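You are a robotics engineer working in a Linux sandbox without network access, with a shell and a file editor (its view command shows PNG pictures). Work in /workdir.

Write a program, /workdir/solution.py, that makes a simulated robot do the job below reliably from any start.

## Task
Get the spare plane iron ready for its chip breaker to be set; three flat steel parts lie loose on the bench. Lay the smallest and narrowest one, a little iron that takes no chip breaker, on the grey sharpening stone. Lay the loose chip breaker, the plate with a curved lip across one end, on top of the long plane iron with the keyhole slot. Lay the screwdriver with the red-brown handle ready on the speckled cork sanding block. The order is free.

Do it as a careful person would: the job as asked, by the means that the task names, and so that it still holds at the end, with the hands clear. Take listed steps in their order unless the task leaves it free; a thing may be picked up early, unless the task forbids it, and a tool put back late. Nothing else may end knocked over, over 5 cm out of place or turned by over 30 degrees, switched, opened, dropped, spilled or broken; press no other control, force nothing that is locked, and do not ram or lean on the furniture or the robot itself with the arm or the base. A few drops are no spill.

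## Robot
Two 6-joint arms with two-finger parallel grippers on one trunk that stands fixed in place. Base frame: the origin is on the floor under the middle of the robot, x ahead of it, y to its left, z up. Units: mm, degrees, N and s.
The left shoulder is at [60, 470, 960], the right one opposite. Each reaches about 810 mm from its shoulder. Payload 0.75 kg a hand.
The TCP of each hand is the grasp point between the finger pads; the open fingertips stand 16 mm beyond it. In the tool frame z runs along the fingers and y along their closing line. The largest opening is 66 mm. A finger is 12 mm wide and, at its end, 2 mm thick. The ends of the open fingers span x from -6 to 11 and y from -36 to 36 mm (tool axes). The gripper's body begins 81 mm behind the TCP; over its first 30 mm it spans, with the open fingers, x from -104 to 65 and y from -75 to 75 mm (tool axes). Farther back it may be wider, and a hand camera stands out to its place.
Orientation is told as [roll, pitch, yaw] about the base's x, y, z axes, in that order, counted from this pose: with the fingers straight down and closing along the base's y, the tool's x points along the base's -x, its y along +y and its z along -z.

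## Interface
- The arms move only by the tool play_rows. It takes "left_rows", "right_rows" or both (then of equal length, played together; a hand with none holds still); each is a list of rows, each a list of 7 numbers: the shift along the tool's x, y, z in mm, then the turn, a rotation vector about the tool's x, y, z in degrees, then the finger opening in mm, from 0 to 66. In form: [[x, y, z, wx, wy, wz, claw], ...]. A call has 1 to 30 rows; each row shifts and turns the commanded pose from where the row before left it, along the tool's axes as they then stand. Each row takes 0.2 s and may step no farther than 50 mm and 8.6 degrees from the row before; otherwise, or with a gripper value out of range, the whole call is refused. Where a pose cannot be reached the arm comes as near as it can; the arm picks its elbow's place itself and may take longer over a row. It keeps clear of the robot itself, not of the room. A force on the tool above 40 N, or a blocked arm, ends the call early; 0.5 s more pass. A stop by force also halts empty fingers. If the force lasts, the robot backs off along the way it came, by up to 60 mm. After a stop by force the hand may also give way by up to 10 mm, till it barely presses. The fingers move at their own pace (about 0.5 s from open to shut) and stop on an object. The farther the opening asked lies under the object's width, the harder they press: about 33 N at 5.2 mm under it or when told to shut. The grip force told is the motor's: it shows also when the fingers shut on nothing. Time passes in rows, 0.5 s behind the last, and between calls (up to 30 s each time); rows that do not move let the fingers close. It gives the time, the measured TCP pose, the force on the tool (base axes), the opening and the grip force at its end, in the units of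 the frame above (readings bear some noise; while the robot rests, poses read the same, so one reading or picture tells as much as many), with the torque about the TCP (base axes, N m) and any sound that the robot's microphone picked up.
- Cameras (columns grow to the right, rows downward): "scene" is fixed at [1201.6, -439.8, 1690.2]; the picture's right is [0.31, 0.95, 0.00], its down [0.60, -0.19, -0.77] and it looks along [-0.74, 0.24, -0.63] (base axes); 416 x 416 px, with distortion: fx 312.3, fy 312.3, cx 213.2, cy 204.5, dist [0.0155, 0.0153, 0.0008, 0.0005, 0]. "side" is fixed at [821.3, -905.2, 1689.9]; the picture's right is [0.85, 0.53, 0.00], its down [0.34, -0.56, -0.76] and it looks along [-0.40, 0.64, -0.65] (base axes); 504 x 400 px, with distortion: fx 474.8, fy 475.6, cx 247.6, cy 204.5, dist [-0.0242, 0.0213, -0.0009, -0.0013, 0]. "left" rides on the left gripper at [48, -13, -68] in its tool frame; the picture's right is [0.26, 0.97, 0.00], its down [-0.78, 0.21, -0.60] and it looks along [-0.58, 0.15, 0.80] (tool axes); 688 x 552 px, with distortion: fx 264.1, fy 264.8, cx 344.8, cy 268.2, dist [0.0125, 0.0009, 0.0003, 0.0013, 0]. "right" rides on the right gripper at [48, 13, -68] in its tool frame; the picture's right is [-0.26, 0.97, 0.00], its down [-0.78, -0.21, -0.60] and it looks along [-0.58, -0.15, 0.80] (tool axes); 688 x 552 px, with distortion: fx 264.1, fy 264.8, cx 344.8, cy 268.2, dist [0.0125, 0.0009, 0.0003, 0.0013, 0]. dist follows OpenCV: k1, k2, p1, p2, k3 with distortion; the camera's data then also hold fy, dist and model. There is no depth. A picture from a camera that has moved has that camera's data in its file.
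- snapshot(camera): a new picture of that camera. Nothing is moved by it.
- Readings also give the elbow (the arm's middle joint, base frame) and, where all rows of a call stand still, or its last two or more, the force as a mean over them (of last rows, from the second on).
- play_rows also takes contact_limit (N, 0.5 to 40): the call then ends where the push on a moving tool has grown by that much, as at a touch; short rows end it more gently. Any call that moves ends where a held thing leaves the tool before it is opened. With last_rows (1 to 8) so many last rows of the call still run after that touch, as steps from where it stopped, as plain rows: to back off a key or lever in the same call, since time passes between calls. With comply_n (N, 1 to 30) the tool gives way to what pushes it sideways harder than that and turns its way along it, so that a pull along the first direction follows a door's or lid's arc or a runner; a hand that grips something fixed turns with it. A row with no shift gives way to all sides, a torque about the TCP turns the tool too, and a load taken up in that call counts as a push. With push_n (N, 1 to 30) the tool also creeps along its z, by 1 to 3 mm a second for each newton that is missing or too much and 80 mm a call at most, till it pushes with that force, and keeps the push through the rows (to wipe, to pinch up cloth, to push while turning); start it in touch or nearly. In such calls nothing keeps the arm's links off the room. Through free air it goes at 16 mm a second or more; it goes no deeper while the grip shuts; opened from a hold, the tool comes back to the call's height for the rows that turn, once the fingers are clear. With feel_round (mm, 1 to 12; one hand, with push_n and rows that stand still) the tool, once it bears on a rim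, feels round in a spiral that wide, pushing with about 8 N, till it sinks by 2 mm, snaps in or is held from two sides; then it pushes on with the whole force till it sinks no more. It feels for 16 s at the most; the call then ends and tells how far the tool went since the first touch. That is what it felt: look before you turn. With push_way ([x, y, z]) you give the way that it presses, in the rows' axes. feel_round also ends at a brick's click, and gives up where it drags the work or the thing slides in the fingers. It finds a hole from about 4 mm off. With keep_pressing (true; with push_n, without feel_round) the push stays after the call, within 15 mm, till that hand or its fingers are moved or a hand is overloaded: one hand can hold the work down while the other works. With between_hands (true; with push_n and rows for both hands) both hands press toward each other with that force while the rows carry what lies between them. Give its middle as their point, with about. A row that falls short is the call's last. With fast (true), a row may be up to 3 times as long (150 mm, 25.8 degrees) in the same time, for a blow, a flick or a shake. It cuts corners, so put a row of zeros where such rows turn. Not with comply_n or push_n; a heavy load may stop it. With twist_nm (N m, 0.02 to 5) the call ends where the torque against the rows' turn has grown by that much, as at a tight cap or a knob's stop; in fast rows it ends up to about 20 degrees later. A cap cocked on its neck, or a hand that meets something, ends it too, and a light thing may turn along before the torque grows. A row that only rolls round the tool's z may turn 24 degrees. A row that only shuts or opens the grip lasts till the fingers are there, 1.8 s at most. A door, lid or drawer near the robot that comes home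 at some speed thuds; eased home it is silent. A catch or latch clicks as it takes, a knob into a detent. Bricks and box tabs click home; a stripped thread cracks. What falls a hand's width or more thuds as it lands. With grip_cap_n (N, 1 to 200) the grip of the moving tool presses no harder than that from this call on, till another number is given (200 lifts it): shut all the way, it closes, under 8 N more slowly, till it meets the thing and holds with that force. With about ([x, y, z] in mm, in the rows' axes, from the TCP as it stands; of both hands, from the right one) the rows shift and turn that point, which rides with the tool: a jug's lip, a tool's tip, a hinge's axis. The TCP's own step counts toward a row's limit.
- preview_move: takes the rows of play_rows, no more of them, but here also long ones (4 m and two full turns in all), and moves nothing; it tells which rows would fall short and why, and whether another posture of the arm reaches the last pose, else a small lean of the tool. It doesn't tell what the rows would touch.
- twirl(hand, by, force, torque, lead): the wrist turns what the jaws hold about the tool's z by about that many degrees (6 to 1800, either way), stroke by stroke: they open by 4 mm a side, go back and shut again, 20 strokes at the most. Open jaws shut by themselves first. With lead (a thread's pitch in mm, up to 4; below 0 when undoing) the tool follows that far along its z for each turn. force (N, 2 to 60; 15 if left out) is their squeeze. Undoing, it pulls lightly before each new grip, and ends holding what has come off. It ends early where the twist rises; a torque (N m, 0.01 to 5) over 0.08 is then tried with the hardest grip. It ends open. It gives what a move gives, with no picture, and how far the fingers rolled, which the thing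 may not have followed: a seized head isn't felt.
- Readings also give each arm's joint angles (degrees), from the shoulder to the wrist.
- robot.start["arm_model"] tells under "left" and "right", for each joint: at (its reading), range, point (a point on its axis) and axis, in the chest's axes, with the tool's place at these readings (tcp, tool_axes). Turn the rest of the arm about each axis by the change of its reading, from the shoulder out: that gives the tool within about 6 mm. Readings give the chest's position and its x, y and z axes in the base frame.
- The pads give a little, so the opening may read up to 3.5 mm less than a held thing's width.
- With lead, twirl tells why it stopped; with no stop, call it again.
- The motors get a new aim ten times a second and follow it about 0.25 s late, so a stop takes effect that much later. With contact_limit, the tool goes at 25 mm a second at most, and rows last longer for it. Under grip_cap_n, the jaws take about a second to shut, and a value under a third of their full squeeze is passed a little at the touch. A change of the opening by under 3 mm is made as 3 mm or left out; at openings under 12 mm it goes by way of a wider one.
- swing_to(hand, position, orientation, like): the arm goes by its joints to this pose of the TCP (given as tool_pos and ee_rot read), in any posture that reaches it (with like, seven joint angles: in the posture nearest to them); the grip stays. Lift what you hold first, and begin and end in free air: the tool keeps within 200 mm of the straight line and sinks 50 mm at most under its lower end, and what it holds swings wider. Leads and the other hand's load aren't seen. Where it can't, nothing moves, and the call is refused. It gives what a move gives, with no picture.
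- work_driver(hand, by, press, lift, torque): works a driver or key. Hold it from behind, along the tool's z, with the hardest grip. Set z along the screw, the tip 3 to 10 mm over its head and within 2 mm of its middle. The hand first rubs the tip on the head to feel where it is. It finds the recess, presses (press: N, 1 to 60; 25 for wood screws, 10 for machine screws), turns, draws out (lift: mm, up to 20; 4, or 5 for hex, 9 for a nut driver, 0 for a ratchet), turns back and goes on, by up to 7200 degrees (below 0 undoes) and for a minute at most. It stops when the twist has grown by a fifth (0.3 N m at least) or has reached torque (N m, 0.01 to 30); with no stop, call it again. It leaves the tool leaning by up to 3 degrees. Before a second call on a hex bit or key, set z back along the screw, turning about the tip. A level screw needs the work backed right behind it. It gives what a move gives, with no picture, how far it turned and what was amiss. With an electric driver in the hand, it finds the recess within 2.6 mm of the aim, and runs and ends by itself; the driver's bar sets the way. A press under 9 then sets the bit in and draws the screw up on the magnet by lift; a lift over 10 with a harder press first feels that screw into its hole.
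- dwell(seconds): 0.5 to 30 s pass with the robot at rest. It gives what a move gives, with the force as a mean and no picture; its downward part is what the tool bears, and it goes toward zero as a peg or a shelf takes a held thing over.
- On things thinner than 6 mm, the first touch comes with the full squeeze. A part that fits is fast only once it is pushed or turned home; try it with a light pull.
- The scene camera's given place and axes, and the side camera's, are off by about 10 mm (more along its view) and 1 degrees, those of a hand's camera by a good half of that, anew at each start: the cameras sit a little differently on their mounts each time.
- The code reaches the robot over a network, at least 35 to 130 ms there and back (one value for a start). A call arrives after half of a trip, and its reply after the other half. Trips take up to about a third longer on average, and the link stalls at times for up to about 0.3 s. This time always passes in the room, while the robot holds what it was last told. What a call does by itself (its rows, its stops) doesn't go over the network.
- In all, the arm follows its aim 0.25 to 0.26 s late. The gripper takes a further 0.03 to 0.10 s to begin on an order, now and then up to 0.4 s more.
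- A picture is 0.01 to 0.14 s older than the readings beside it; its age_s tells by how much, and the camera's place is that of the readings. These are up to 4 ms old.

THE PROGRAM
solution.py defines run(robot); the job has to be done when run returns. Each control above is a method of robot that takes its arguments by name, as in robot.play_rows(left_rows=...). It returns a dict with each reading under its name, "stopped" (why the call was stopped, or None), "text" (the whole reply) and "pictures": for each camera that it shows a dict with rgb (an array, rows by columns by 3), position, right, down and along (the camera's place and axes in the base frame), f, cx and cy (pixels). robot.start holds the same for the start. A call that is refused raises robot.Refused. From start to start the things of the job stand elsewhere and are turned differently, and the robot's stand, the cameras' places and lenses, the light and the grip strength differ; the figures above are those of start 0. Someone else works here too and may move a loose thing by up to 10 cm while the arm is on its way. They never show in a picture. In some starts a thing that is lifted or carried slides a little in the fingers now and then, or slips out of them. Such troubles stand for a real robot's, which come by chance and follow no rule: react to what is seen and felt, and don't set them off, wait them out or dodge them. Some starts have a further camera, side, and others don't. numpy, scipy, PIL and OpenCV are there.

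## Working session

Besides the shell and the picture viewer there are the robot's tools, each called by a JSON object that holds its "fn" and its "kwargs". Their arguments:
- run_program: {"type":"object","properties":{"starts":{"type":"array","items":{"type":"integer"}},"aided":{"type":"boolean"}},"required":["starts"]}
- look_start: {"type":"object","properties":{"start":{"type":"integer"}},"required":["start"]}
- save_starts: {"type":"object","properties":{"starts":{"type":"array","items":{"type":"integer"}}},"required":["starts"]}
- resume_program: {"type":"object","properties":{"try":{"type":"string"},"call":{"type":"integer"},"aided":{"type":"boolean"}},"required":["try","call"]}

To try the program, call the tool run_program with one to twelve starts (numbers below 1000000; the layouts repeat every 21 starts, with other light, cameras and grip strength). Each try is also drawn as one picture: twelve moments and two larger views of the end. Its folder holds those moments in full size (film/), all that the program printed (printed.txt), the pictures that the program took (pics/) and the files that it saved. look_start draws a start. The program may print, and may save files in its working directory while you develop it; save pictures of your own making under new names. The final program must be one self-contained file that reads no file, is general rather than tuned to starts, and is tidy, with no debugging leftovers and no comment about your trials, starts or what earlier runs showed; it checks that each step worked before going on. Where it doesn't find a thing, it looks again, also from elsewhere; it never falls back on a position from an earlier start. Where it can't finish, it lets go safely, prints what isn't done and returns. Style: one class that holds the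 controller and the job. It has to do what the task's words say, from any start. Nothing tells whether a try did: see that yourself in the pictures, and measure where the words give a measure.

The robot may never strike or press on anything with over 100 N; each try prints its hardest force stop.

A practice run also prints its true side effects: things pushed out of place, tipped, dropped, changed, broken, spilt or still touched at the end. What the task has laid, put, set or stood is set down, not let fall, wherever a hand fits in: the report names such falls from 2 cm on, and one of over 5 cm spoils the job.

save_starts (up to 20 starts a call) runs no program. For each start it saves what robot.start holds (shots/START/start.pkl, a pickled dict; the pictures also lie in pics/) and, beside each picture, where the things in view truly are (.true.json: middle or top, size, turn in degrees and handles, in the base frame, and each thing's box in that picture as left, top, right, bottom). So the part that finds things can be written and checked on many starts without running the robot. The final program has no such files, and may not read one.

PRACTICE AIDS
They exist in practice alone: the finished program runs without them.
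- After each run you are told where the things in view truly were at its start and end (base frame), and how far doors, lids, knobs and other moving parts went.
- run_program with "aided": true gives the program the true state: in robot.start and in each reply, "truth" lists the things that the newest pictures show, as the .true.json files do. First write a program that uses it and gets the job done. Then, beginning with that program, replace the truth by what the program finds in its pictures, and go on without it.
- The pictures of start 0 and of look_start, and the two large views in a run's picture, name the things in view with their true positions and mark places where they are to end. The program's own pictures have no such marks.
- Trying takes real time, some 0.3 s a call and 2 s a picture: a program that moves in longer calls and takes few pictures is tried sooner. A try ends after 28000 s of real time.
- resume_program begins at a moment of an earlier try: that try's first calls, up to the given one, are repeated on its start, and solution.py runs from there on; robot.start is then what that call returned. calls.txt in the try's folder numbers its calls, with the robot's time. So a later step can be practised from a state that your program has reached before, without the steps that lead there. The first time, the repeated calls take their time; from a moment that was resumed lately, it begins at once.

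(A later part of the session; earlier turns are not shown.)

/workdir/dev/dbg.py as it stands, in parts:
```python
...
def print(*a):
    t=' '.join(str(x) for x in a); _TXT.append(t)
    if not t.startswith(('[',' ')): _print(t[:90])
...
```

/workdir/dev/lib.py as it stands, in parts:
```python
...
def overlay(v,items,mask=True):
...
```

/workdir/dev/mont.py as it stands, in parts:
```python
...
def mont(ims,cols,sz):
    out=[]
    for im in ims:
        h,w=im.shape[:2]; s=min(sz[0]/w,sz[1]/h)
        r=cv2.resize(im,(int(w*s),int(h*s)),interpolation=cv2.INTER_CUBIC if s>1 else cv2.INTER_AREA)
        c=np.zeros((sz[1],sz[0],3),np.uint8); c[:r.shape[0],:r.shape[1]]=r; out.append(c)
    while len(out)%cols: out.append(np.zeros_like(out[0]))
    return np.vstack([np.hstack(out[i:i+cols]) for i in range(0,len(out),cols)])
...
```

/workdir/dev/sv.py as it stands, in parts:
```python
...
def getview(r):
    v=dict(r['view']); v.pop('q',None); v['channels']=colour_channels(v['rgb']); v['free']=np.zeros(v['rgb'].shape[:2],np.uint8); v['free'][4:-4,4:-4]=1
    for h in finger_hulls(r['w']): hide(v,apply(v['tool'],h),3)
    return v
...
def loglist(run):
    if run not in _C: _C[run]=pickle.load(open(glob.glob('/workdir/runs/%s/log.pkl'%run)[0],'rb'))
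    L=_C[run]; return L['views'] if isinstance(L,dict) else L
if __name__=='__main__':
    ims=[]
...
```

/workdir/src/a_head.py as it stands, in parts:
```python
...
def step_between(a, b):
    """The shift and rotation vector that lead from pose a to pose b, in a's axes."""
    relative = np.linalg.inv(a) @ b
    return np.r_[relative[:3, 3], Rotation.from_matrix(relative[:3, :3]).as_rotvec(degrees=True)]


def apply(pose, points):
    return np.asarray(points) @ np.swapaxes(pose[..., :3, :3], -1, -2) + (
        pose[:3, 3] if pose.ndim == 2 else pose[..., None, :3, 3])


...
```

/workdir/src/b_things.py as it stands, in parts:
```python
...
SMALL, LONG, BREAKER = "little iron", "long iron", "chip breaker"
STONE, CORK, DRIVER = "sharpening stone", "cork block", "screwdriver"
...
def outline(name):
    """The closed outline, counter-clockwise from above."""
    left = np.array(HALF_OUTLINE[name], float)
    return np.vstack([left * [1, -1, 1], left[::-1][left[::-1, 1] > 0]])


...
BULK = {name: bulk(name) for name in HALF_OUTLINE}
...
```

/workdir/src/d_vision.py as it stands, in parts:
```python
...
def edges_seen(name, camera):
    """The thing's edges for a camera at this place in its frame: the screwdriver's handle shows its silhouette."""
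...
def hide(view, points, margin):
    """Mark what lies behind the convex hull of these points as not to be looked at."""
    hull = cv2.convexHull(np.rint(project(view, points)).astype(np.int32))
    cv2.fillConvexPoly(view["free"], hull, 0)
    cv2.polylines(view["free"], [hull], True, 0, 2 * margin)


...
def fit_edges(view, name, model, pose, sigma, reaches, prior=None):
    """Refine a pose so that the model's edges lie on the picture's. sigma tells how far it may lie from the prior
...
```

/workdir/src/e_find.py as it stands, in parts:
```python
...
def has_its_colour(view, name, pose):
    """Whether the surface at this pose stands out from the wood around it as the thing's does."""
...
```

```bash
cd /workdir; grep -n "==\|STOP\|failed\|plan\|fingers" runs/011_start3/dbg.txt | cut -c1-150 | head -90
```

```text
1:[  2   3.5] == survey 
28:[ 16  34.8] == survey 
29:  plan little iron 1.6 right [180.  25.   0.] None
30:[ 17  39.1] == inspect little iron
35:  plan little iron -0.8 right [180.  25.   0.] None
36:[ 19  42.7] == grasp little iron
50:[ 26  50.0] fingers 0.0 r tip [469.9 -11.5 882.2] dir 71 F [ 5.   5.4 13.1] w 34.2
53:[ 28  51.9] == aim 
58:[ 30  57.1] == set_down 
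59:transfer failed: it isn't in the fingers
60:[ 31  61.0] == recover 
61:  STOP stopped in row 1 (right hand): the held thing left the tool; the commanded pose is now the measured one | 
62:f failed: stopped in row 1 (right hand): the held thing left the tool
63:[ 32  61.9] == inspect little iron
67:transfer failed: it isn't where it was
68:[ 34  63.3] == recover 
69:[ 35  68.3] == survey 
75:  plan little iron 32.2 right [180.  15.  30.] None
76:[ 37  71.1] == inspect little iron
81:  plan little iron 29.8 right [180.  15.  30.] None
82:[ 39  74.5] == grasp little iron
101:[ 55  91.7] fingers 0.0 r tip [ 545.5 -207.5  908.2] dir 7 F [-9.6 -5.4  1.6] w 34.2
104:[ 57  93.9] == aim 
109:[ 59  95.7] == set_down 
113:[ 65 104.0] fingers 49.0 r tip [ 570.6 -223.7  921.1] dir 1 F [-14.1  -7.3  -2.3] w 49.1
114:[ 66 106.0] == inspect little iron
118:[ 68 107.6] == survey 
119:  plan chip breaker 7.0 left [180.  20.   0.] [453.5  24.   90. ]
120:[ 69 111.8] == inspect chip breaker
124:  plan chip breaker 5.0 left [180.  20.   0.] [453.5  24.   90. ]
125:[ 71 116.0] == grasp chip breaker
135:[ 79 124.3] fingers 0.0 l tip [446.4 125.5 883.7] dir -93 F [ 2.9  0.4 14.9] w 50.0
137:[ 81 126.1] == set_down 
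141:[ 88 136.1] fingers 64.8 l tip [455.6  22.1 885.2] dir -91 F [ 9.7 -3.7 13.9] w 64.3
142:[ 89 137.9] == inspect chip breaker
147:[ 91 139.4] == survey 
148:  plan chip breaker 2.6 right [ 0. 30.  0.] None
149:[ 92 143.5] == inspect chip breaker
153:  plan chip breaker -0.2 right [ 0. 25.  0.] None
154:[ 94 147.8] == grasp chip breaker
168:[109 162.3] fingers 0.0 r tip [444.4  11.9 884.2] dir 93 F [-6.2 -5.8  0. ] w 50.0
170:[111 164.2] == aim 
171:  STOP stopped in row 14 (right hand): the held thing left the tool; the commanded pose is now the measured one | 
172:transfer failed: stopped in row 14 (right hand): the held thing left the tool
173:[112 168.2] == recover 
174:[113 169.3] == inspect chip breaker
179:[115 171.3] == survey 
180:  plan chip breaker 105.4 right [ 0. 20.  0.] None
181:[115 171.3] == inspect chip breaker
186:  plan chip breaker 103.4 right [ 0. 20.  0.] None
187:[117 173.8] == grasp chip breaker
201:[133 190.2] fingers 0.0 r tip [ 534.5 -103.3  887.3] dir 25 F [3.6 1.8 5.8] w 50.0
202:  STOP stopped in row 6 (right hand): the held thing left the tool; the commanded pose is now the measured one | 
203:transfer failed: stopped in row 6 (right hand): the held thing left the tool
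204:[134 192.6] == recover 
205:[135 194.0] == inspect chip breaker
211:[137 196.0] == survey 
212:  plan chip breaker 54.5 right [ 0. 25. 30.] None
213:[137 196.0] == inspect chip breaker
217:  plan chip breaker 52.4 right [ 0. 25. 30.] None
218:[139 199.7] == grasp chip breaker
222:transfer failed: it has moved
223:[142 204.4] == recover 
224:[143 206.8] == survey 
225:  plan chip breaker 54.4 right [ 0. 25. 30.] None
226:[143 206.8] == inspect chip breaker
230:  plan chip breaker 51.3 right [ 0. 25. 30.] None
231:[145 208.2] == grasp chip breaker
235:transfer failed: it has moved
236:[148 212.0] == recover 
237:[149 214.1] == survey 
238:  plan chip breaker 53.3 right [ 0. 25. 30.] None
239:[149 214.1] == inspect chip breaker
243:  plan chip breaker 47.9 right [ 0. 25. 30.] None
244:[151 215.5] == grasp chip breaker
248:transfer failed: it has moved
249:[156 222.3] == recover 
250:[157 224.3] == survey 
251:  plan chip breaker 49.9 right [ 0. 25. 30.] None
252:[157 224.3] == inspect chip breaker
256:  plan chip breaker 48.4 right [ 0. 25. 30.] None
257:[159 225.8] == grasp chip breaker
261:transfer failed: it has moved
262:[162 230.2] == recover 
263:[163 232.3] == survey 
264:  plan chip breaker 50.4 right [ 0. 25. 30.] None
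265:[163 232.3] == inspect chip breaker
269:  plan chip breaker 46.1 right [ 0. 25. 30.] None
270:[165 233.7] == grasp chip breaker
274:transfer failed: it has moved
```

View /workdir/runs/011_start3/film.png

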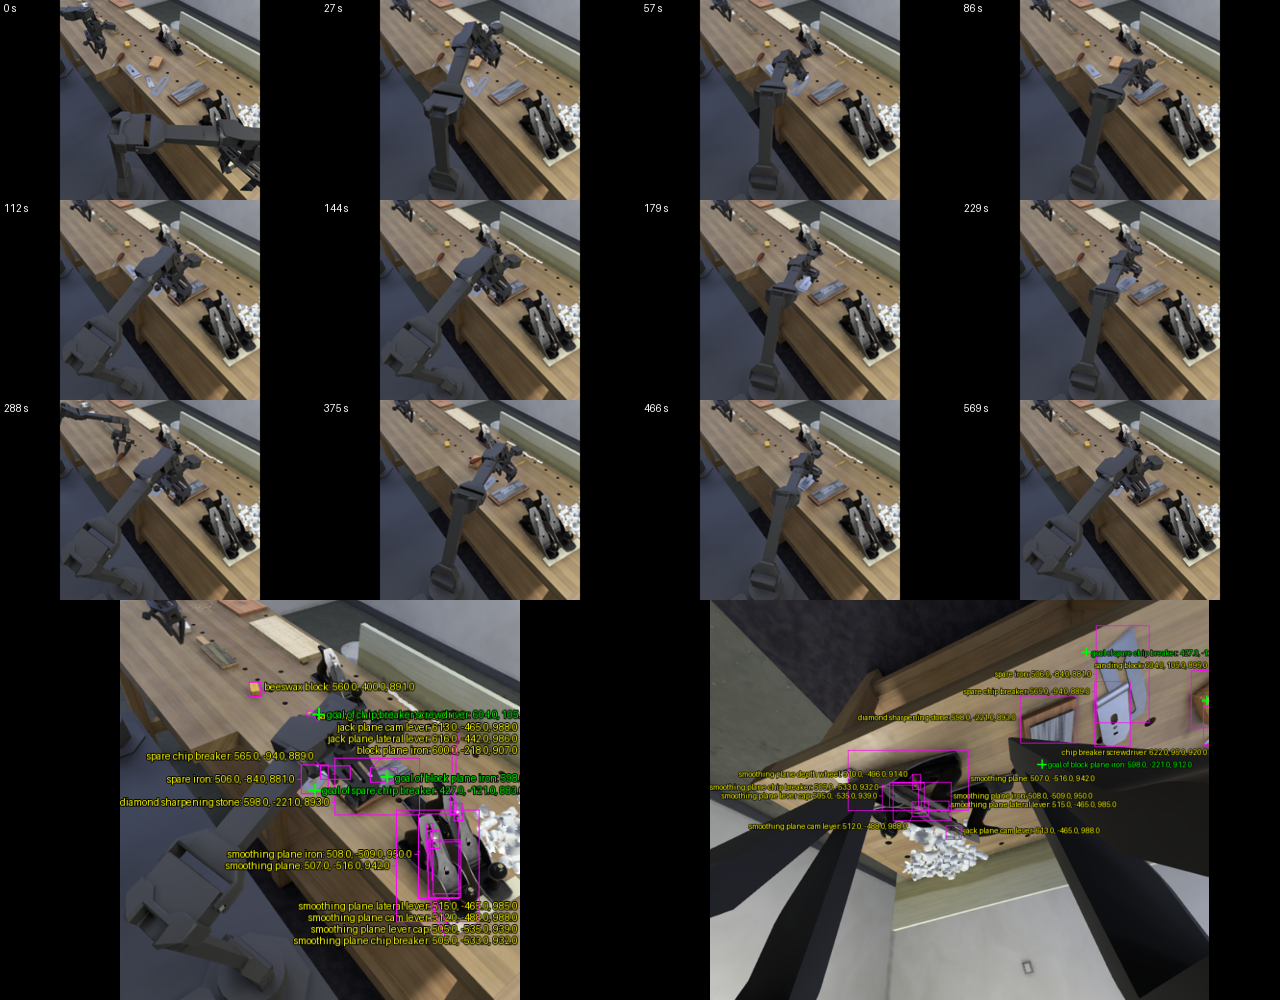

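```bash
cd /workdir; sed -n '50,68p;168,222p' runs/011_start3/dbg.txt | sed 's/ tw \[[^]]*\] mt [0-9.]*//; s/  */ /g' | cut -c1-170; tail -32 runs/011_start3/dbg.txt| sed 's/ tw \[[^]]*\] mt [0-9.]*//; s/  */ /g' | cut -c1-170
```

```text
[ 26 50.0] fingers 0.0 r tip [469.9 -11.5 882.2] dir 71 F [ 5. 5.4 13.1] w 34.2
 way_out [-2.5 4.3]
[ 28 51.9] held q0.88 [ 0.9 0.1 0.4 -0.4 0.3 0.6] tip in part [-2.5 -0.1 1.7] r tip [466.1 -8. 892.5] dir 71 F [ 0.1 -1.1 -10.2] w 34.2
[ 28 51.9] == aim 
[ 30 57.1] held q0.86 [-1.4 0.4 -3.6 3.9 15.1 -1.2] tip in part [-2.4 -0.2 4.9] r tip [ 490.3 -104.5 942.6] dir -0 F [-12.8 -11.6 -4.4] w 34.2
[ 30 57.1] see r tip [ 490.6 -104.2 942.8] dir -1 F [-12.8 -11.6 -4.4] w 34.2
 sharpenin q0.89 at [ 590.5 -215.6 879.6 -0.7] d [ 2.2 -10.2 3. -0.5] lean [-0.7 1.5]
 long iron q0.90 at [501.9 -85.1 880. 26.9] d [-1.5 -1.1 1.3 0.2] lean [-0.3 0.1]
[ 30 57.1] == set_down 
transfer failed: it isn't in the fingers
[ 31 61.0] == recover 
 STOP stopped in row 1 (right hand): the held thing left the tool; the commanded pose is now the measured one | 
f failed: stopped in row 1 (right hand): the held thing left the tool
[ 32 61.9] == inspect little iron
[ 34 63.3] see r tip [ 565. -214.8 986.8] dir -1 F [27.2 13. 7.6] w 66.0
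 (little ir q0.78)
 sharpenin q0.87 at [ 596.1 -224.2 879.1 0.1] d [ 5.7 -8.6 -0.5 0.9] lean [0.7 0.6]
transfer failed: it isn't where it was
[ 34 63.3] == recover 
[109 162.3] fingers 0.0 r tip [444.4 11.9 884.2] dir 93 F [-6.2 -5.8 0. ] w 50.0
[111 164.2] held q0.97 [-0.2 0.1 -0.1 0.5 -0. -0.5] tip in part [-0.3 0. 4.5] r tip [448.1 10.9 909.8] dir 94 F [ -1. -1.1 -10.1] w 50.0
[111 164.2] == aim 
 STOP stopped in row 14 (right hand): the held thing left the tool; the commanded pose is now the measured one | 
transfer failed: stopped in row 14 (right hand): the held thing left the tool
[112 168.2] == recover 
[113 169.3] == inspect chip breaker
[115 171.3] see r tip [519.2 -79.1 988.2] dir 51 F [-25. -18.7 -10. ] w 66.0
 chip brea q0.97 at [ 532.8 -102.1 883. 25.4] d [-12.4 -24.9 3. -23. ] lean [-0.4 0.1]
 cork bloc q0.95 at [598.6 96.2 877.9 37. ] d [ 0.2 -1.5 -0.2 -0.4] lean [-0.3 -0.5]
 (long iron q0.42)
[115 171.3] == survey 
 plan chip breaker 105.4 right [ 0. 20. 0.] None
[115 171.3] == inspect chip breaker
[117 173.8] see r tip [ 515.3 -109.9 969.5] dir 25 F [22.1 16.8 4.6] w 66.0
 chip brea q1.00 at [ 531.9 -102.5 882.7 25.2] d [-0.9 -0. -0.3 -0.2] lean [-0.4 0. ]
 little ir q0.85 at [ 598.7 -222.5 907.2 -178.5] d [-1.4 -1.1 0.8 0.1] lean [0.3 0.2]
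 (sharpenin q0.47)
 plan chip breaker 103.4 right [ 0. 20. 0.] None
[117 173.8] == grasp chip breaker
[119 177.6] settle [ 3.2 -0.1 14. ] -> [-0.7 0.8 0.1] [-0.1 -0.8 0. ] 1
[120 177.6] see r tip [ 531.1 -101.7 914.9] dir 25 F [4. 1.7 7.3] w 66.0
 chip brea q0.95 at [ 531.8 -102. 881.1 25.4] d [ 0.1 0.5 -1.6 0.2] lean [-0.2 -0.2]
 room [7.6 1.5]
[125 183.2] settle [ 2.4 1.8 13.4] -> [-0.7 0. 0.5] [-0.1 -0.5 -0.3] 4
[126 183.2] see r tip [ 532.4 -104.7 895.8] dir 26 F [-13.7 -12.1 -1.9] w 60.0
 chip brea q0.96 at [ 531.5 -102.2 880.9 25.3] d [-0.4 -0. -0.2 -0. ] lean [-0.1 -0.1]
[128 185.0] see r tip [ 534.4 -103. 892.2] dir 25 F [7.4 5.9 5.3] w 60.0
 chip brea q0.95 at [ 531.6 -101.9 880.7 25.3] d [ 0.2 0.2 -0.2 -0. ] lean [-0.2 -0.1]
[130 186.8] see r tip [ 533.3 -102.8 889.5] dir 25 F [-13.4 -10.4 -0.6] w 60.0
 chip brea q0.96 at [ 531.5 -101.8 880.6 25.4] d [-0. 0.1 -0.2 0.1] lean [-0.1 -0. ]
[132 188.5] see r tip [ 534. -102.9 887.5] dir 25 F [-13.8 -11. -1.4] w 60.0
 chip brea q0.95 at [ 531.3 -101.8 880.3 25.4] d [-0.2 0.1 -0.2 0. ] lean [-0.1 0. ]
[133 190.2] fingers 0.0 r tip [ 534.5 -103.3 887.3] dir 25 F [3.6 1.8 5.8] w 50.0
 STOP stopped in row 6 (right hand): the held thing left the tool; the commanded pose is now the measured one | 
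transfer failed: stopped in row 6 (right hand): the held thing left the tool
[134 192.6] == recover 
[135 194.0] == inspect chip breaker
[137 196.0] see r tip [ 531.9 -103.1 986.3] dir 25 F [-25.8 -19. -10.3] w 66.0
 chip brea q1.00 at [ 542.4 -103.4 879.5 17. ] d [ 5.4 -5.3 -0.5 -8.5] lean [4.1 0.4]
 little ir q0.88 at [ 599.2 -222.3 905.7 -178.3] d [-0.5 -0.2 -1.5 0.2] lean [0.4 0. ]
 (sharpenin q0.39)
 (long iron q0.41)
[137 196.0] == survey 
 plan chip breaker 54.5 right [ 0. 25. 30.] None
[137 196.0] == inspect chip breaker
[139 199.7] see r tip [ 548.7 -102.3 964.4] dir 17 F [18.6 14.2 2.3] w 66.0
 chip brea q0.78 at [ 544.4 -104. 877.4 16.9] d [ 1.7 -1.1 -2. -0.1] lean [0.5 0.1]
 little ir q0.84 at [ 597.6 -221.2 908. -178.5] d [ 1.5 -1.2 2.3 -0.1] lean [ 0.5 -0.3]
 plan chip breaker 52.4 right [ 0. 25. 30.] None
[139 199.7] == grasp chip breaker
[141 204.4] settle [ 2.6 0.6 14.7] -> [-0.9 0. -2.4] [-0. -0.3 -0.2] 1
[142 204.4] see r tip [572.2 -95.2 907.5] dir 17 F [-14.1 -12. -0.8] w 66.0
 (chip brea q0.64)
transfer failed: it has moved
[396 528.2] see r tip [ 578.4 -101.1 912.2] dir 21 F [5. 2.8 6.7] w 64.9
 chip brea q0.94 at [ 548.4 -107. 879.6 21.3] d [-0.3 3.5 -0.6 0.5] lean [1.1 0.5]
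[399 531.4] settle [ 1.5 0.7 12. ] -> [ 0.2 -1.4 -1.6] [-0.1 -0.4 0. ] 2
[400 531.4] see r tip [576.6 -97.6 910.6] dir 22 F [-7.7 -4.8 0.1] w 64.9
 chip brea q0.89 at [ 548.7 -106.9 879.7 21.4] d [0.3 0. 0.1 0.2] lean [1. 0.2]
 room [7.6 1.5]
[405 537.2] settle [ 2.1 -0.3 9.6] -> [0.3 0.1 1.1] [ 0.1 -0.5 -0.1] 4
[406 537.2] see r tip [578. -98.7 895.4] dir 22 F [-21.3 -16.4 -4.2] w 59.8
 chip brea q0.85 at [ 547.6 -106.2 879.6 21.9] d [-0.7 1. -0.1 0.4] lean [0.8 0.2]
[411 542.5] settle [0.6 1.7 6.6] -> [2.3 1.8 4.3] [-0.2 -1. 0.1] 4
[412 542.5] see r tip [579.1 -96. 898.5] dir 22 F [-3.9 -3.7 0.9] w 59.8
 chip brea q0.85 at [ 548.7 -107. 879.6 21.6] d [ 0.7 -1.1 0. -0.3] lean [0.7 0.6]
[417 547.9] settle [3.8 0.5 9.8] -> [ 2.8 -1.2 4.4] [ 0. -0.7 0.2] 4
[418 547.9] see r tip [ 580.6 -100. 898.6] dir 22 F [-12.7 -6.6 -0.5] w 59.8
 chip brea q0.90 at [ 547.9 -107.7 879.7 21.8] d [-1. -0.3 0.1 0.2] lean [0.8 0.3]
[423 553.1] settle [1.6 0.7 2. ] -> [0.9 0.3 2.7] [-0.2 -0.2 -0.1] 4
[424 553.1] see r tip [577.8 -99. 897. ] dir 22 F [-21.3 -15. -2.9] w 59.8
 chip brea q0.84 at [ 547.7 -107.2 879.7 21.9] d [ 0. 0.5 -0. 0.1] lean [0.6 0.2]
[426 555.0] see r tip [579.3 -97.6 889.7] dir 23 F [9.2 5.7 5.2] w 59.8
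 chip brea q0.86 at [ 547.4 -106.8 879.6 22.4] d [-0.2 0.5 -0.1 0.5] lean [ 0.4 -0.1]
[428 556.9] see r tip [577.5 -95.5 886.1] dir 22 F [9.3 7.3 5. ] w 59.8
 chip brea q0.89 at [ 548.6 -105.9 880. 22.1] d [ 1.5 0.4 0.5 -0.3] lean [0.7 0.6]
[430 558.6] see r tip [577.7 -95.3 885.4] dir 23 F [14.1 11.2 12.2] w 59.8
 chip brea q0.89 at [ 547.3 -106.4 879.6 22.5] d [-1.4 -0. -0.4 0.4] lean [ 1. -0.1]
[431 560.5] fingers 0.0 r tip [577.8 -96. 885.4] dir 22 F [-1.6 -0.2 4.8] w 50.0
[433 562.3] held q0.85 [ 0. 0.5 -1.4 -0. -2.4 -0.7] tip in part [32.6 -0.1 5.8] r tip [578.6 -96.1 910.6] dir 22 F [ 0. -1. -9.3] w 50.0
[433 562.3] == aim 
 STOP stopped in row 5 (right hand): the held thing left the tool; the commanded pose is now the measured one | 
transfer failed: stopped in row 5 (right hand): the held thing left the tool
[434 564.0] == recover 
not done: chip breaker
[436 569.2] END cpu 69
```

```bash
cd /workdir/dev; python sv.py 011_start3 28 30 34 36 114 116 136 138 142
```

```text
Traceback (most recent call last):
  File "/workdir/dev/sv.py", line 18, in <module>
    r=[r for r in loglist(run) if r['n']==int(a)][0]; v=getview(r); im=v['rgb'][:,:,::-1].copy()
      ~~~~~~~~~~~~~~~~~~~~~~~~~~~~~~~~~~~~~~~~~~~^^^
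IndexError: list index out of range
```

```bash
cd /workdir; for r in 011_start3 011_start10 010_start12; do echo $r; grep "held q\|STOP\|in the fingers\|fingers 0.0\|== grasp" runs/$r/dbg.txt | sed 's/  */ /g; s/; the commanded.*//; s/ F .*w / w /' | uniq | awk '/== grasp/{g=$0;next} g{print g; g=""} {print}' | cut -c1-150; done
```

```text
011_start3
[ 19 42.7] == grasp little iron
[ 26 50.0] fingers 0.0 r tip [469.9 -11.5 882.2] dir 71 w 34.2
[ 28 51.9] held q0.88 [ 0.9 0.1 0.4 -0.4 0.3 0.6] tip in part [-2.5 -0.1 1.7] r tip [466.1 -8. 892.5] dir 71 w 34.2
[ 30 57.1] held q0.86 [-1.4 0.4 -3.6 3.9 15.1 -1.2] tip in part [-2.4 -0.2 4.9] r tip [ 490.3 -104.5 942.6] dir -0 w 34.2
transfer failed: it isn't in the fingers
 STOP stopped in row 1 (right hand): the held thing left the tool
[ 39 74.5] == grasp little iron
[ 55 91.7] fingers 0.0 r tip [ 545.5 -207.5 908.2] dir 7 w 34.2
[ 57 93.9] held q0.53 [-0. -0. -0. -0. -0. 0.] tip in part [26.7 0.1 3.3] r tip [ 547.5 -222.1 937.7] dir 7 w 34.2
[ 59 95.7] held q0.49 [-0. -0. -0. -0. -0. 0.] tip in part [26.7 0.1 3.3] r tip [ 529.6 -186.4 958.6] dir 1 w 34.2
[ 61 97.9] held q0.44 [-0. -0. -0. -0. -0. 0.] tip in part [26.7 0.1 3.3] r tip [ 570.2 -226.6 948.6] dir 0 w 34.2
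[ 71 116.0] == grasp chip breaker
[ 79 124.3] fingers 0.0 l tip [446.4 125.5 883.7] dir -93 w 50.0
[ 81 126.1] held q0.96 [ 0.8 -0.1 0.4 1.2 0.3 0.1] tip in part [-0.2 0.1 3.4] l tip [446.1 123.9 893.6] dir -93 w 50.0
[ 83 128.9] held q0.81 [ 0.1 -0. 0.2 1. 0.3 0.2] tip in part [-0.3 0.2 3.2] l tip [453.6 24.3 929.8] dir -91 w 50.0
[ 94 147.8] == grasp chip breaker
[109 162.3] fingers 0.0 r tip [444.4 11.9 884.2] dir 93 w 50.0
[111 164.2] held q0.97 [-0.2 0.1 -0.1 0.5 -0. -0.5] tip in part [-0.3 0. 4.5] r tip [448.1 10.9 909.8] dir 94 w 50.0
 STOP stopped in row 14 (right hand): the held thing left the tool
[117 173.8] == grasp chip breaker
[133 190.2] fingers 0.0 r tip [ 534.5 -103.3 887.3] dir 25 w 50.0
 STOP stopped in row 6 (right hand): the held thing left the tool
[242 328.2] == grasp screwdriver
[252 339.6] fingers 0.0 l tip [461.3 294.5 887.4] dir -148 w 29.9
[254 341.4] held q0.73 [ 0.2 1.4 0.4 -0.6 1.4 -2.3] tip in part [38.2 0.1 0.8] l tip [463. 291.6 898. ] dir -148 w 29.9
[257 351.9] held q0.69 [ 0. -0. -0.3 -0.1 -0.3 0.1] tip in part [38.1 0. 1. ] l tip [556.8 166.6 955.5] dir 10 w 29.9
[259 354.3] held q0.65 [0. 0. 0. 0. 0. 0.] tip in part [38.1 0. 1. ] l tip [591.9 97.2 918.1] dir 8 w 29.9
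[318 430.3] == grasp chip breaker
[334 446.3] fingers 0.0 r tip [574.1 -95.6 884.4] dir 21 w 49.8
[336 448.1] held q0.85 [-2.4 1.2 1. 2.4 0. -0.3] tip in part [34. -0.4 4. ] r tip [576.1 -94.1 910.4] dir 21 w 49.8
[338 450.1] held q0.82 [-0.5 0. 0.6 1.9 0.3 -0.3] tip in part [34.5 -0.2 3.5] r tip [526.9 -82.4 964.4] dir 29 w 49.8
[340 452.5] held q0.79 [ 0.1 0. -0. 0.3 -0.1 -0.1] tip in part [34.4 -0.2 3.5] r tip [ 565.8 -141.9 976.2] dir 28 w 49.8
[342 455.6] held q0.80 [-0.1 -0. 0.1 0. 0.1 0.1] tip in part [34.5 -0.2 3.5] r tip [487.3 -22.6 977.9] dir 29 w 49.8
[344 458.1] held q0.87 [ 0.9 -0.3 -2.6 0.2 -4.2 0.5] tip in part [34. -0.2 3.6] r tip [576.5 -94.2 967.5] dir 24 w 49.8
[357 479.4] == grasp chip breaker
[373 495.7] fingers 0.0 r tip [578.7 -96.3 889.5] dir 21 w 50.0
[375 497.5] held q0.86 [-1.2 0.5 -0.2 0.9 0.2 -0.9] tip in part [34.5 -0.1 9.8] r tip [579.8 -95.6 914.7] dir 21 w 50.0
[377 499.7] held q0.83 [ 0.2 0.1 -2.4 2.7 -4.6 0.1] tip in part [35.2 0.3 9.4] r tip [524.8 -84. 982.5] dir 29 w 50.0
[379 502.0] held q0.87 [-0. 0.1 0.1 0.3 -0. 0. ] tip in part [35.2 0.3 9.3] r tip [ 567. -146.4 985.2] dir 28 w 50.0
[381 504.6] held q0.87 [-0. -0. 0. 0.1 0.1 -0. ] tip in part [35.2 0.3 9.3] r tip [ 486.5 -145.8 985.3] dir 29 w 50.0
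[383 507.2] held q0.87 [ 0.1 -0.1 -0.1 -0.3 -0.1 0. ] tip in part [35.1 0.3 9.4] r tip [ 571.2 -102.3 975.4] dir 23 w 50.0
[393 525.1] == grasp chip breaker
[431 560.5] fingers 0.0 r tip [577.8 -96. 885.4] dir 22 w 50.0
[433 562.3] held q0.85 [ 0. 0.5 -1.4 -0. -2.4 -0.7] tip in part [32.6 -0.1 5.8] r tip [578.6 -96.1 910.6] dir 22 w 50.0
 STOP stopped in row 5 (right hand): the held thing left the tool
011_start10
[ 9 17.1] == grasp little iron
[ 18 26.5] fingers 0.0 r tip [501.1 -63.2 880.8] dir -2 w 34.0
[ 20 28.5] held q0.98 [-0.4 -0.1 0.2 0.2 0.5 -0. ] tip in part [0.7 0.1 1. ] r tip [497. -56.5 893.1] dir -1 w 34.0
[ 22 31.1] held q0.98 [ 0. -0.1 -0.1 -0.3 -0. 0. ] tip in part [0.7 0.1 1.1] r tip [ 449.7 -161.9 941.8] dir -9 w 34.0
[ 24 33.9] held q0.77 [ 0.1 -0.1 -0.1 0.5 -0.1 -0.1] tip in part [0.6 0.2 1.2] r tip [ 502.3 -250.5 933.3] dir -9 w 34.0
[ 37 53.7] == grasp chip breaker
[ 44 63.4] fingers 0.0 l tip [440.1 71.8 882.8] dir -90 w 50.0
 STOP stopped in row 6 (left hand): the held thing left the tool
[ 51 78.2] == grasp chip breaker
[ 61 88.6] fingers 0.0 r tip [436.7 66.2 882.1] dir 91 w 50.0
[ 63 90.4] held q1.00 [-0.1 -0.2 -0.1 0.4 0. -0.1] tip in part [-10.2 0.2 2.9] r tip [434.2 66.6 892.9] dir 91 w 50.0
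 STOP stopped in row 5 (right hand): the held thing left the tool
[ 70 103.3] == grasp chip breaker
[ 83 119.6] fingers 0.0 l tip [441.5 69.9 883.2] dir -99 w 50.0
 STOP stopped in row 6 (left hand): the held thing left the tool
[ 93 143.1] == grasp chip breaker
[109 163.1] fingers 0.0 l tip [447.7 69.2 884.6] dir -99 w 50.0
[111 164.9] held q0.82 [-0.1 -0.1 -0. -0.3 -0.1 0.3] tip in part [-1.4 0.2 4.7] l tip [451. 70.2 911.4] dir -100 w 50.0
[113 167.1] held q0.81 [ 0.4 -0. 0.3 1.7 0.2 0.2] tip in part [-1.9 0.3 4.4] l tip [442.4 10.4 948. ] dir -91 w 50.0
[123 186.2] == grasp chip breaker
[137 200.5] fingers 0.0 r tip [444.4 14.4 882.6] dir 90 w 50.0
[139 202.3] held q0.94 [-0.5 -0.1 0.2 0.3 0.1 -0.3] tip in part [1.7 0.2 3. ] r tip [443.4 15.4 898.5] dir 91 w 50.0
[141 207.3] held q0.91 [ 1. -0.2 -3.6 -0.2 -8.2 0.7] tip in part [1.6 0.3 6.5] r tip [413.6 -33.6 946.7] dir 29 w 50.0
[143 210.4] held q0.87 [-0.3 0. -0. -0.2 -0. -0. ] tip in part [1.9 0.3 6.5] r tip [ 495.7 -132.5 941.8] dir 27 w 50.0
[153 228.7] == grasp screwdriver
[166 241.4] fingers 0.0 l tip [352.1 282.4 886.8] dir -81 w 30.3
[168 243.2] held q0.73 [-0.5 1. 0.8 -0.6 0.3 -1.4] tip in part [36.8 -0.2 5.9] l tip [354. 279.3 911.5] dir -82 w 30.3
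[170 247.7] held q0.71 [ 0.5 -0.7 -0.1 -0. -0.6 0.7] tip in part [36.4 0. 5.6] l tip [542.3 116.1 983.3] dir -31 w 30.3
[172 250.7] held q0.79 [-0.1 0.1 0. -0.3 0.1 -0.2] tip in part [36.4 0. 5.7] l tip [539.5 39. 950.3] dir -32 w 30.3
010_start12
[ 9 16.3] == grasp little iron
[ 17 24.8] fingers 0.0 r tip [616.3 -44. 881.5] dir 27 w 34.0
[ 20 27.7] held q1.00 [-0.6 -0.3 0.1 0.3 0.3 0.5] tip in part [11.2 0.2 1.7] r tip [611.2 -34.9 891.5] dir 27 w 34.0
[ 22 34.0] held q0.98 [ 0. 0. 0. -0.3 -0.2 0.1] tip in part [11.2 0.1 1.7] r tip [ 609.3 -342.9 972.1] dir -1 w 34.0
[ 24 36.8] held q0.95 [-0.1 -0. -0.1 0.3 -0. -0. ] tip in part [11.3 0.2 1.7] r tip [ 635.8 -255.3 932.5] dir -3 w 34.0
[ 51 104.7] == grasp chip breaker
[ 60 114.0] fingers 0.0 r tip [493.2 66.6 882.8] dir 90 w 49.7
[ 62 115.6] held q1.00 [-0.2 -0.2 -0.1 -0.4 0.6 0.1] tip in part [-10.1 0.2 3.2] r tip [491.4 65.6 889.2] dir 89 w 49.7
 STOP stopped in row 29 (right hand): the held thing left the tool
[116 221.0] == grasp screwdriver
[124 229.1] fingers 0.0 l tip [430.4 308.3 882.9] dir 32 w 30.5
[126 230.6] held q0.69 [-0.9 0. 1.2 -0.1 1.1 -0.1] tip in part [43. 0.1 1.8] l tip [427.8 308. 893.6] dir 32 w 30.5
[128 236.3] held q0.70 [ 0.3 0.5 0.3 0.1 0.1 -0.4] tip in part [42.7 -0.2 1.5] l tip [626.7 155.7 971. ] dir -14 w 30.5
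[130 238.8] held q0.73 [-0.3 -0.7 0.2 -0.1 0.4 0.5] tip in part [43. 0.1 1.6] l tip [656.7 158.2 925.9] dir -13 w 30.5
```

```bash
cd /workdir/dev; python sv.py 011_start3 34 57 59 115 137 142 338 340 342; sed -n '/^\[336/,/^\[357/p' ../runs/011_start3/dbg.txt | sed 's/ tw \[[^]]*\] mt [0-9.]*//; s/  */ /g' | cut -c1-170; grep -n "long iron q" ../runs/011_start3/dbg.txt | grep -v "(" | cut -c1-120 | tail -22
```

```text
[336 448.1] held q0.85 [-2.4 1.2 1. 2.4 0. -0.3] tip in part [34. -0.4 4. ] r tip [576.1 -94.1 910.4] dir 21 F [ -0.9 0. -10.6] w 49.8
[336 448.1] == aim 
[338 450.1] held q0.82 [-0.5 0. 0.6 1.9 0.3 -0.3] tip in part [34.5 -0.2 3.5] r tip [526.9 -82.4 964.4] dir 29 F [23.2 19.7 3. ] w 49.8
[338 450.1] see r tip [526.9 -82.4 964.4] dir 29 F [23.2 19.7 3. ] w 49.8
 little ir q0.80 at [ 589.9 -209.9 927.1 -177.5] d [ 7.6 -10.1 11.1 -0.2] lean [0.8 0. ]
 (sharpenin q0.40)
[340 452.5] held q0.79 [ 0.1 0. -0. 0.3 -0.1 -0.1] tip in part [34.4 -0.2 3.5] r tip [ 565.8 -141.9 976.2] dir 28 F [ -1.9 -1.1 -10.7] w 49.8
[340 452.5] see r tip [ 565.8 -141.9 976.2] dir 28 F [ -1.9 -1.1 -10.7] w 49.8
 (little ir q0.60)
[342 455.6] held q0.80 [-0.1 -0. 0.1 0. 0.1 0.1] tip in part [34.5 -0.2 3.5] r tip [487.3 -22.6 977.9] dir 29 F [-19.4 -22.4 -8.9] w 49.8
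[342 455.6] see r tip [487.3 -22.6 977.9] dir 29 F [-19.4 -22.4 -8.9] w 49.8
transfer failed: the long iron isn't where it was
[342 455.6] == recover 
[342 455.6] == set_down 
[344 458.1] held q0.87 [ 0.9 -0.3 -2.6 0.2 -4.2 0.5] tip in part [34. -0.2 3.6] r tip [576.5 -94.2 967.5] dir 24 F [-25.3 -19.7 -9.6] w 49.8
[349 466.4] settle [ 3.5 2.6 13.3] -> [0.9 0.7 4.1] [-0.1 -0.4 0.1] 4
 room [7.6 7.6]
[351 469.2] fingers 64.8 r tip [577.9 -91.5 888. ] dir 23 F [10.2 8.6 5. ] w 64.8
[353 472.0] == survey 
[355 475.0] see r tip [ 376.6 -203.8 1154.1] dir 18 F [ 1.3 -0.3 -8.6] w 64.8
 sharpenin q1.00 at [ 596.4 -230.1 889.4 3. ] d [ 0.4 -7. 5.2 1.7] lean [-1. -0.4]
 long iron q0.79 at [502.5 -98.2 881.4 27.9] d [-1.8 -5. 0.1 1.6] lean [-0.2 -0.3]
 chip brea q0.99 at [ 544. -109.4 883.3 18.5] d [-3. -4.9 -0.2 -1.6] lean [ 0.3 -0.2]
 (little ir q0.62)
 plan chip breaker 79.2 right [ 0. 25. 30.] None
[355 475.0] == inspect chip breaker
[357 479.4] see r tip [ 548.3 -108.7 968.9] dir 18 F [-18.8 -15. -4.8] w 64.8
25:        long iron q1.00 at [505.1 -70.2 878.8  25.4] d  lean [1.2 0.5]
34:        long iron q0.90 at [502.3 -80.4 878.3  25.9] d [-7.  -8.1 -0.5  0.4] lean [1.4 0.8]
41:        long iron q0.88 at [502.8 -83.5 878.7  26.7] d [-0.9 -2.9  0.4  0.9] lean [1.1 0.6]
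57:        long iron q0.90 at [501.9 -85.1 880.   26.9] d [-1.5 -1.1  1.3  0.2] lean [-0.3  0.1]
73:        long iron q0.96 at [500.5 -83.4 881.7  26.9] d [-0.5  2.1  1.7 -0. ] lean [0.1 0.3]
80:        long iron q0.90 at [501.4 -87.1 883.2  27. ] d [-0.9 -3.6  1.5  0.2] lean [ 0.6 -0.1]
108:        long iron q0.88 at [501.1 -89.2 881.6  27.4] d [-1.2 -1.8 -1.6  0.4] lean [-0.  -0.2]
146:        long iron q1.00 at [505.7 -77.9 880.5  25.4] d [ 9.3  7.9 -1.1 -2.1] lean [ 0. -0.]
406:        long iron q0.90 at [501.9 -92.9 881.3  26.3] d [ -9.9 -11.9   0.8   1. ] lean [ 0.2 -0.1]
517:        long iron q0.79 at [502.5 -98.2 881.4  27.9] d [-1.8 -5.   0.1  1.6] lean [-0.2 -0.3]
563:        long iron q0.81 at [ 503.1 -100.5  881.8   29. ] d [-0.5 -2.3  0.3  1.1] lean [-0.2 -0.4]
```

View /workdir/tmp/m1.png

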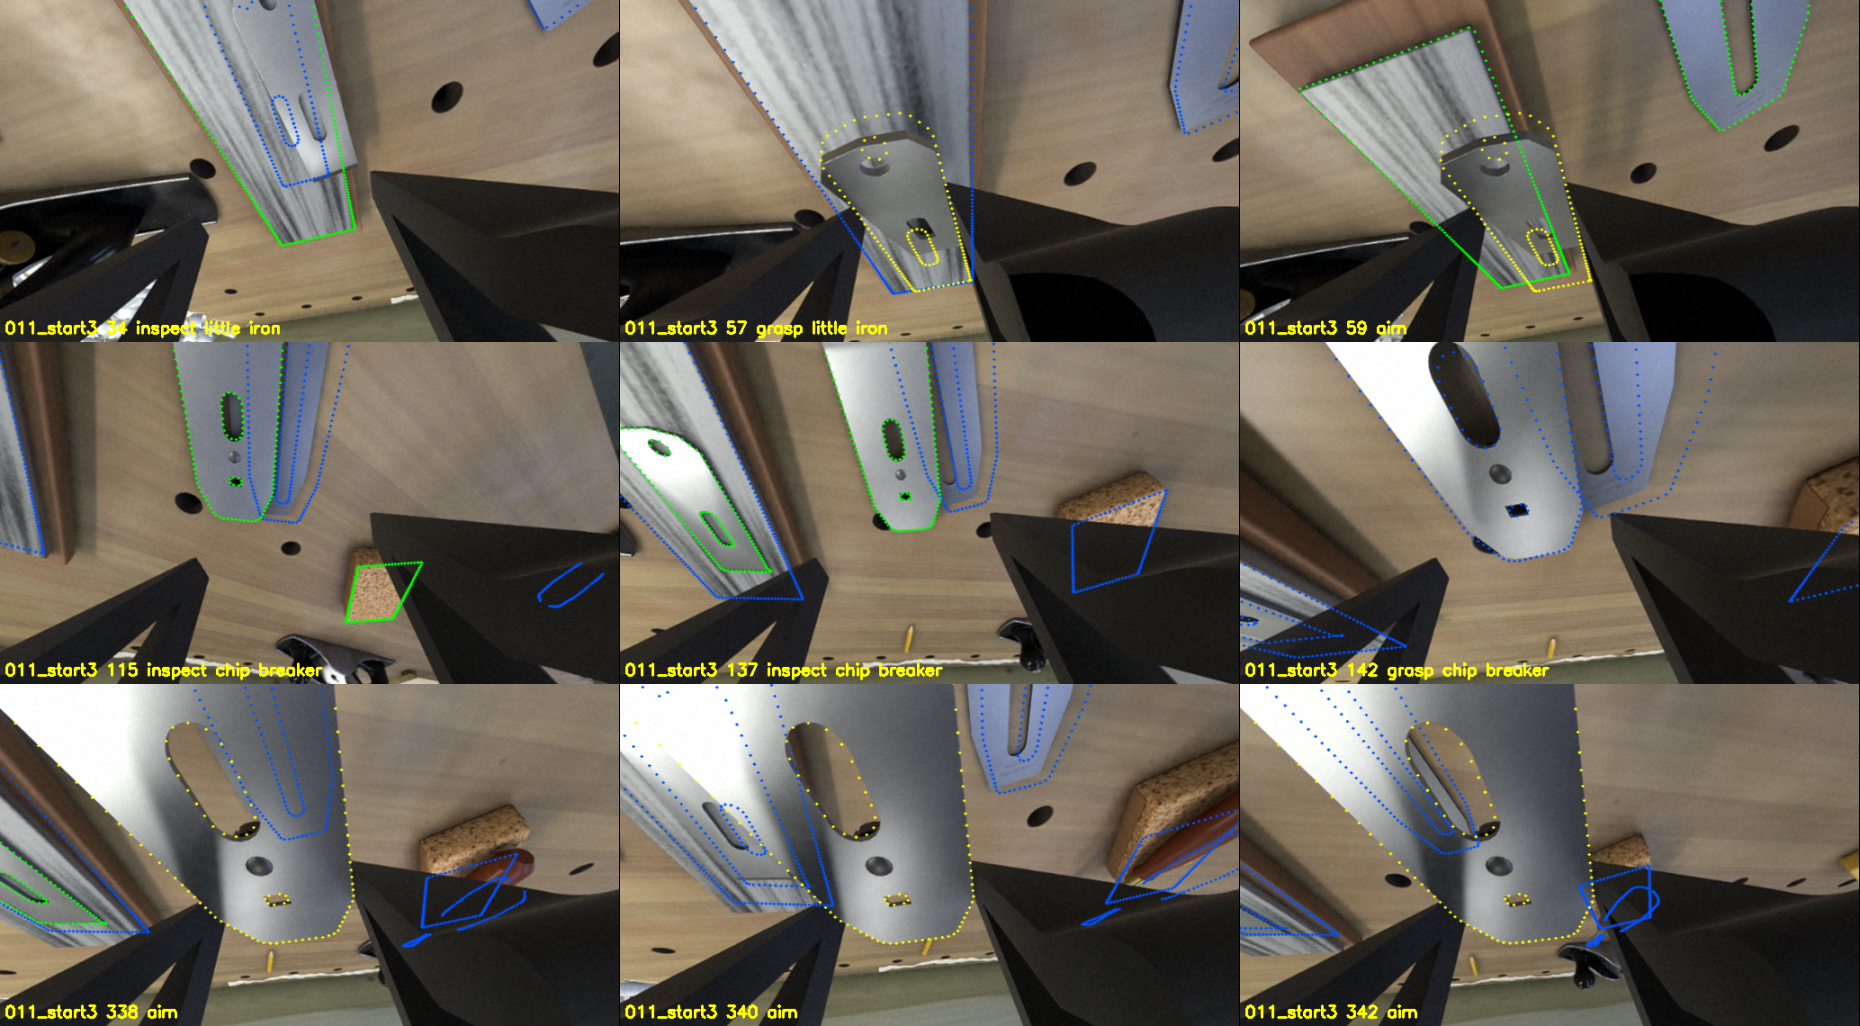

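```bash
cd /workdir/dev; cat > t13.py <<'E'
from sv import *
def rec(run,n): return [r for r in loglist(run) if r['n']==n][0]
def detail(v,name,pose,slack,tilt=2.0):
    camera=(np.linalg.inv(pose)@v['camera'])[:3,3]; points,directions=edges_seen(name,camera)
    widest=np.clip(slack*v['f']/np.linalg.norm(camera),4,30); reaches=np.r_[widest,np.geomspace(widest,2,5)]
    sigma=[1.5*slack,1.5*slack,slack,tilt/3 if name==DRIVER else tilt,tilt,0.7*slack]
    fitted,ins,fits=fit_edges(v,name,(points,directions),pose,sigma,reaches)
    cw=np.abs(directions@[0,camera[2],-camera[1]])>0.3*np.linalg.norm(camera[1:])
    print(name,slack,'sight %.2f'%ins.mean(),'cross %d/%d len %d/%d'%(fits[cw].sum(),(ins&cw).sum(),fits[~cw].sum(),(ins&~cw).sum()),step_between(pose,fitted),'col',has_its_colour(v,name,fitted))
    return fitted,fits
if __name__=='__main__':
    ims=[]
    for n,name in ((142,BREAKER),(115,LONG),(137,LONG),(340,LONG)):
        r=rec('011_start3',n); v=getview(r)
        if name==LONG and BREAKER in r['found']: hide(v,apply(r['found'][BREAKER],outline(BREAKER)*[.95,.9,1]),1)
        if r.get('held2'): hide(v,apply(v['tool']@r['held2'][1],np.vstack([BULK[BREAKER],BULK[BREAKER]-[0,0,4]])),3)
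        print(n)
        for s in (18,10,5): f,ok=detail(v,name,r['before'][name],s,r['tilt'])
        ims.append(overlay(v,[(name,f,ok)])[:330])
    cv2.imwrite('/workdir/tmp/m1.png',mont(ims,2,(860,412)))
E
python t13.py
```

```text
142
chip breaker 18 sight 0.82 cross 19/38 len 35/52 [ 0.3   0.19 -0.52  0.4   0.15  0.47] col True
chip breaker 10 sight 0.82 cross 22/38 len 35/52 [ 0.16  0.35 -0.24  0.5   0.25  0.45] col True
chip breaker 5 sight 0.82 cross 22/38 len 36/52 [ 0.17  0.34 -0.26  0.5   0.26  0.44] col True
115
long iron 18 sight 0.30 cross 8/9 len 63/63 [ -9.   -10.86   4.32   0.08   0.1    0.63] col True
long iron 10 sight 0.46 cross 7/13 len 30/97 [-4.47 -2.68 -1.92 -0.05  0.11  0.27] col True
long iron 5 sight 0.46 cross 7/13 len 18/97 [-4.44 -0.37 -1.47 -0.08  0.28 -2.08] col False
137
long iron 18 sight 0.34 cross 14/14 len 64/66 [ -9.   -10.64   2.52   0.06   0.29   0.6 ] col True
long iron 10 sight 0.43 cross 7/14 len 27/88 [-6.08  0.34 -2.3  -0.03  0.09  0.51] col False
long iron 5 sight 0.46 cross 0/14 len 28/95 [-1.18  0.31 -0.51  0.02  0.06  0.5 ] col True
340
long iron 18 sight 0.00 cross 0/0 len 0/0 [0. 0. 0. 0. 0. 0.] col False
long iron 10 sight 0.00 cross 0/0 len 0/0 [0. 0. 0. 0. 0. 0.] col False
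long iron 5 sight 0.00 cross 0/0 len 0/0 [0. 0. 0. 0. 0. 0.] col False
```

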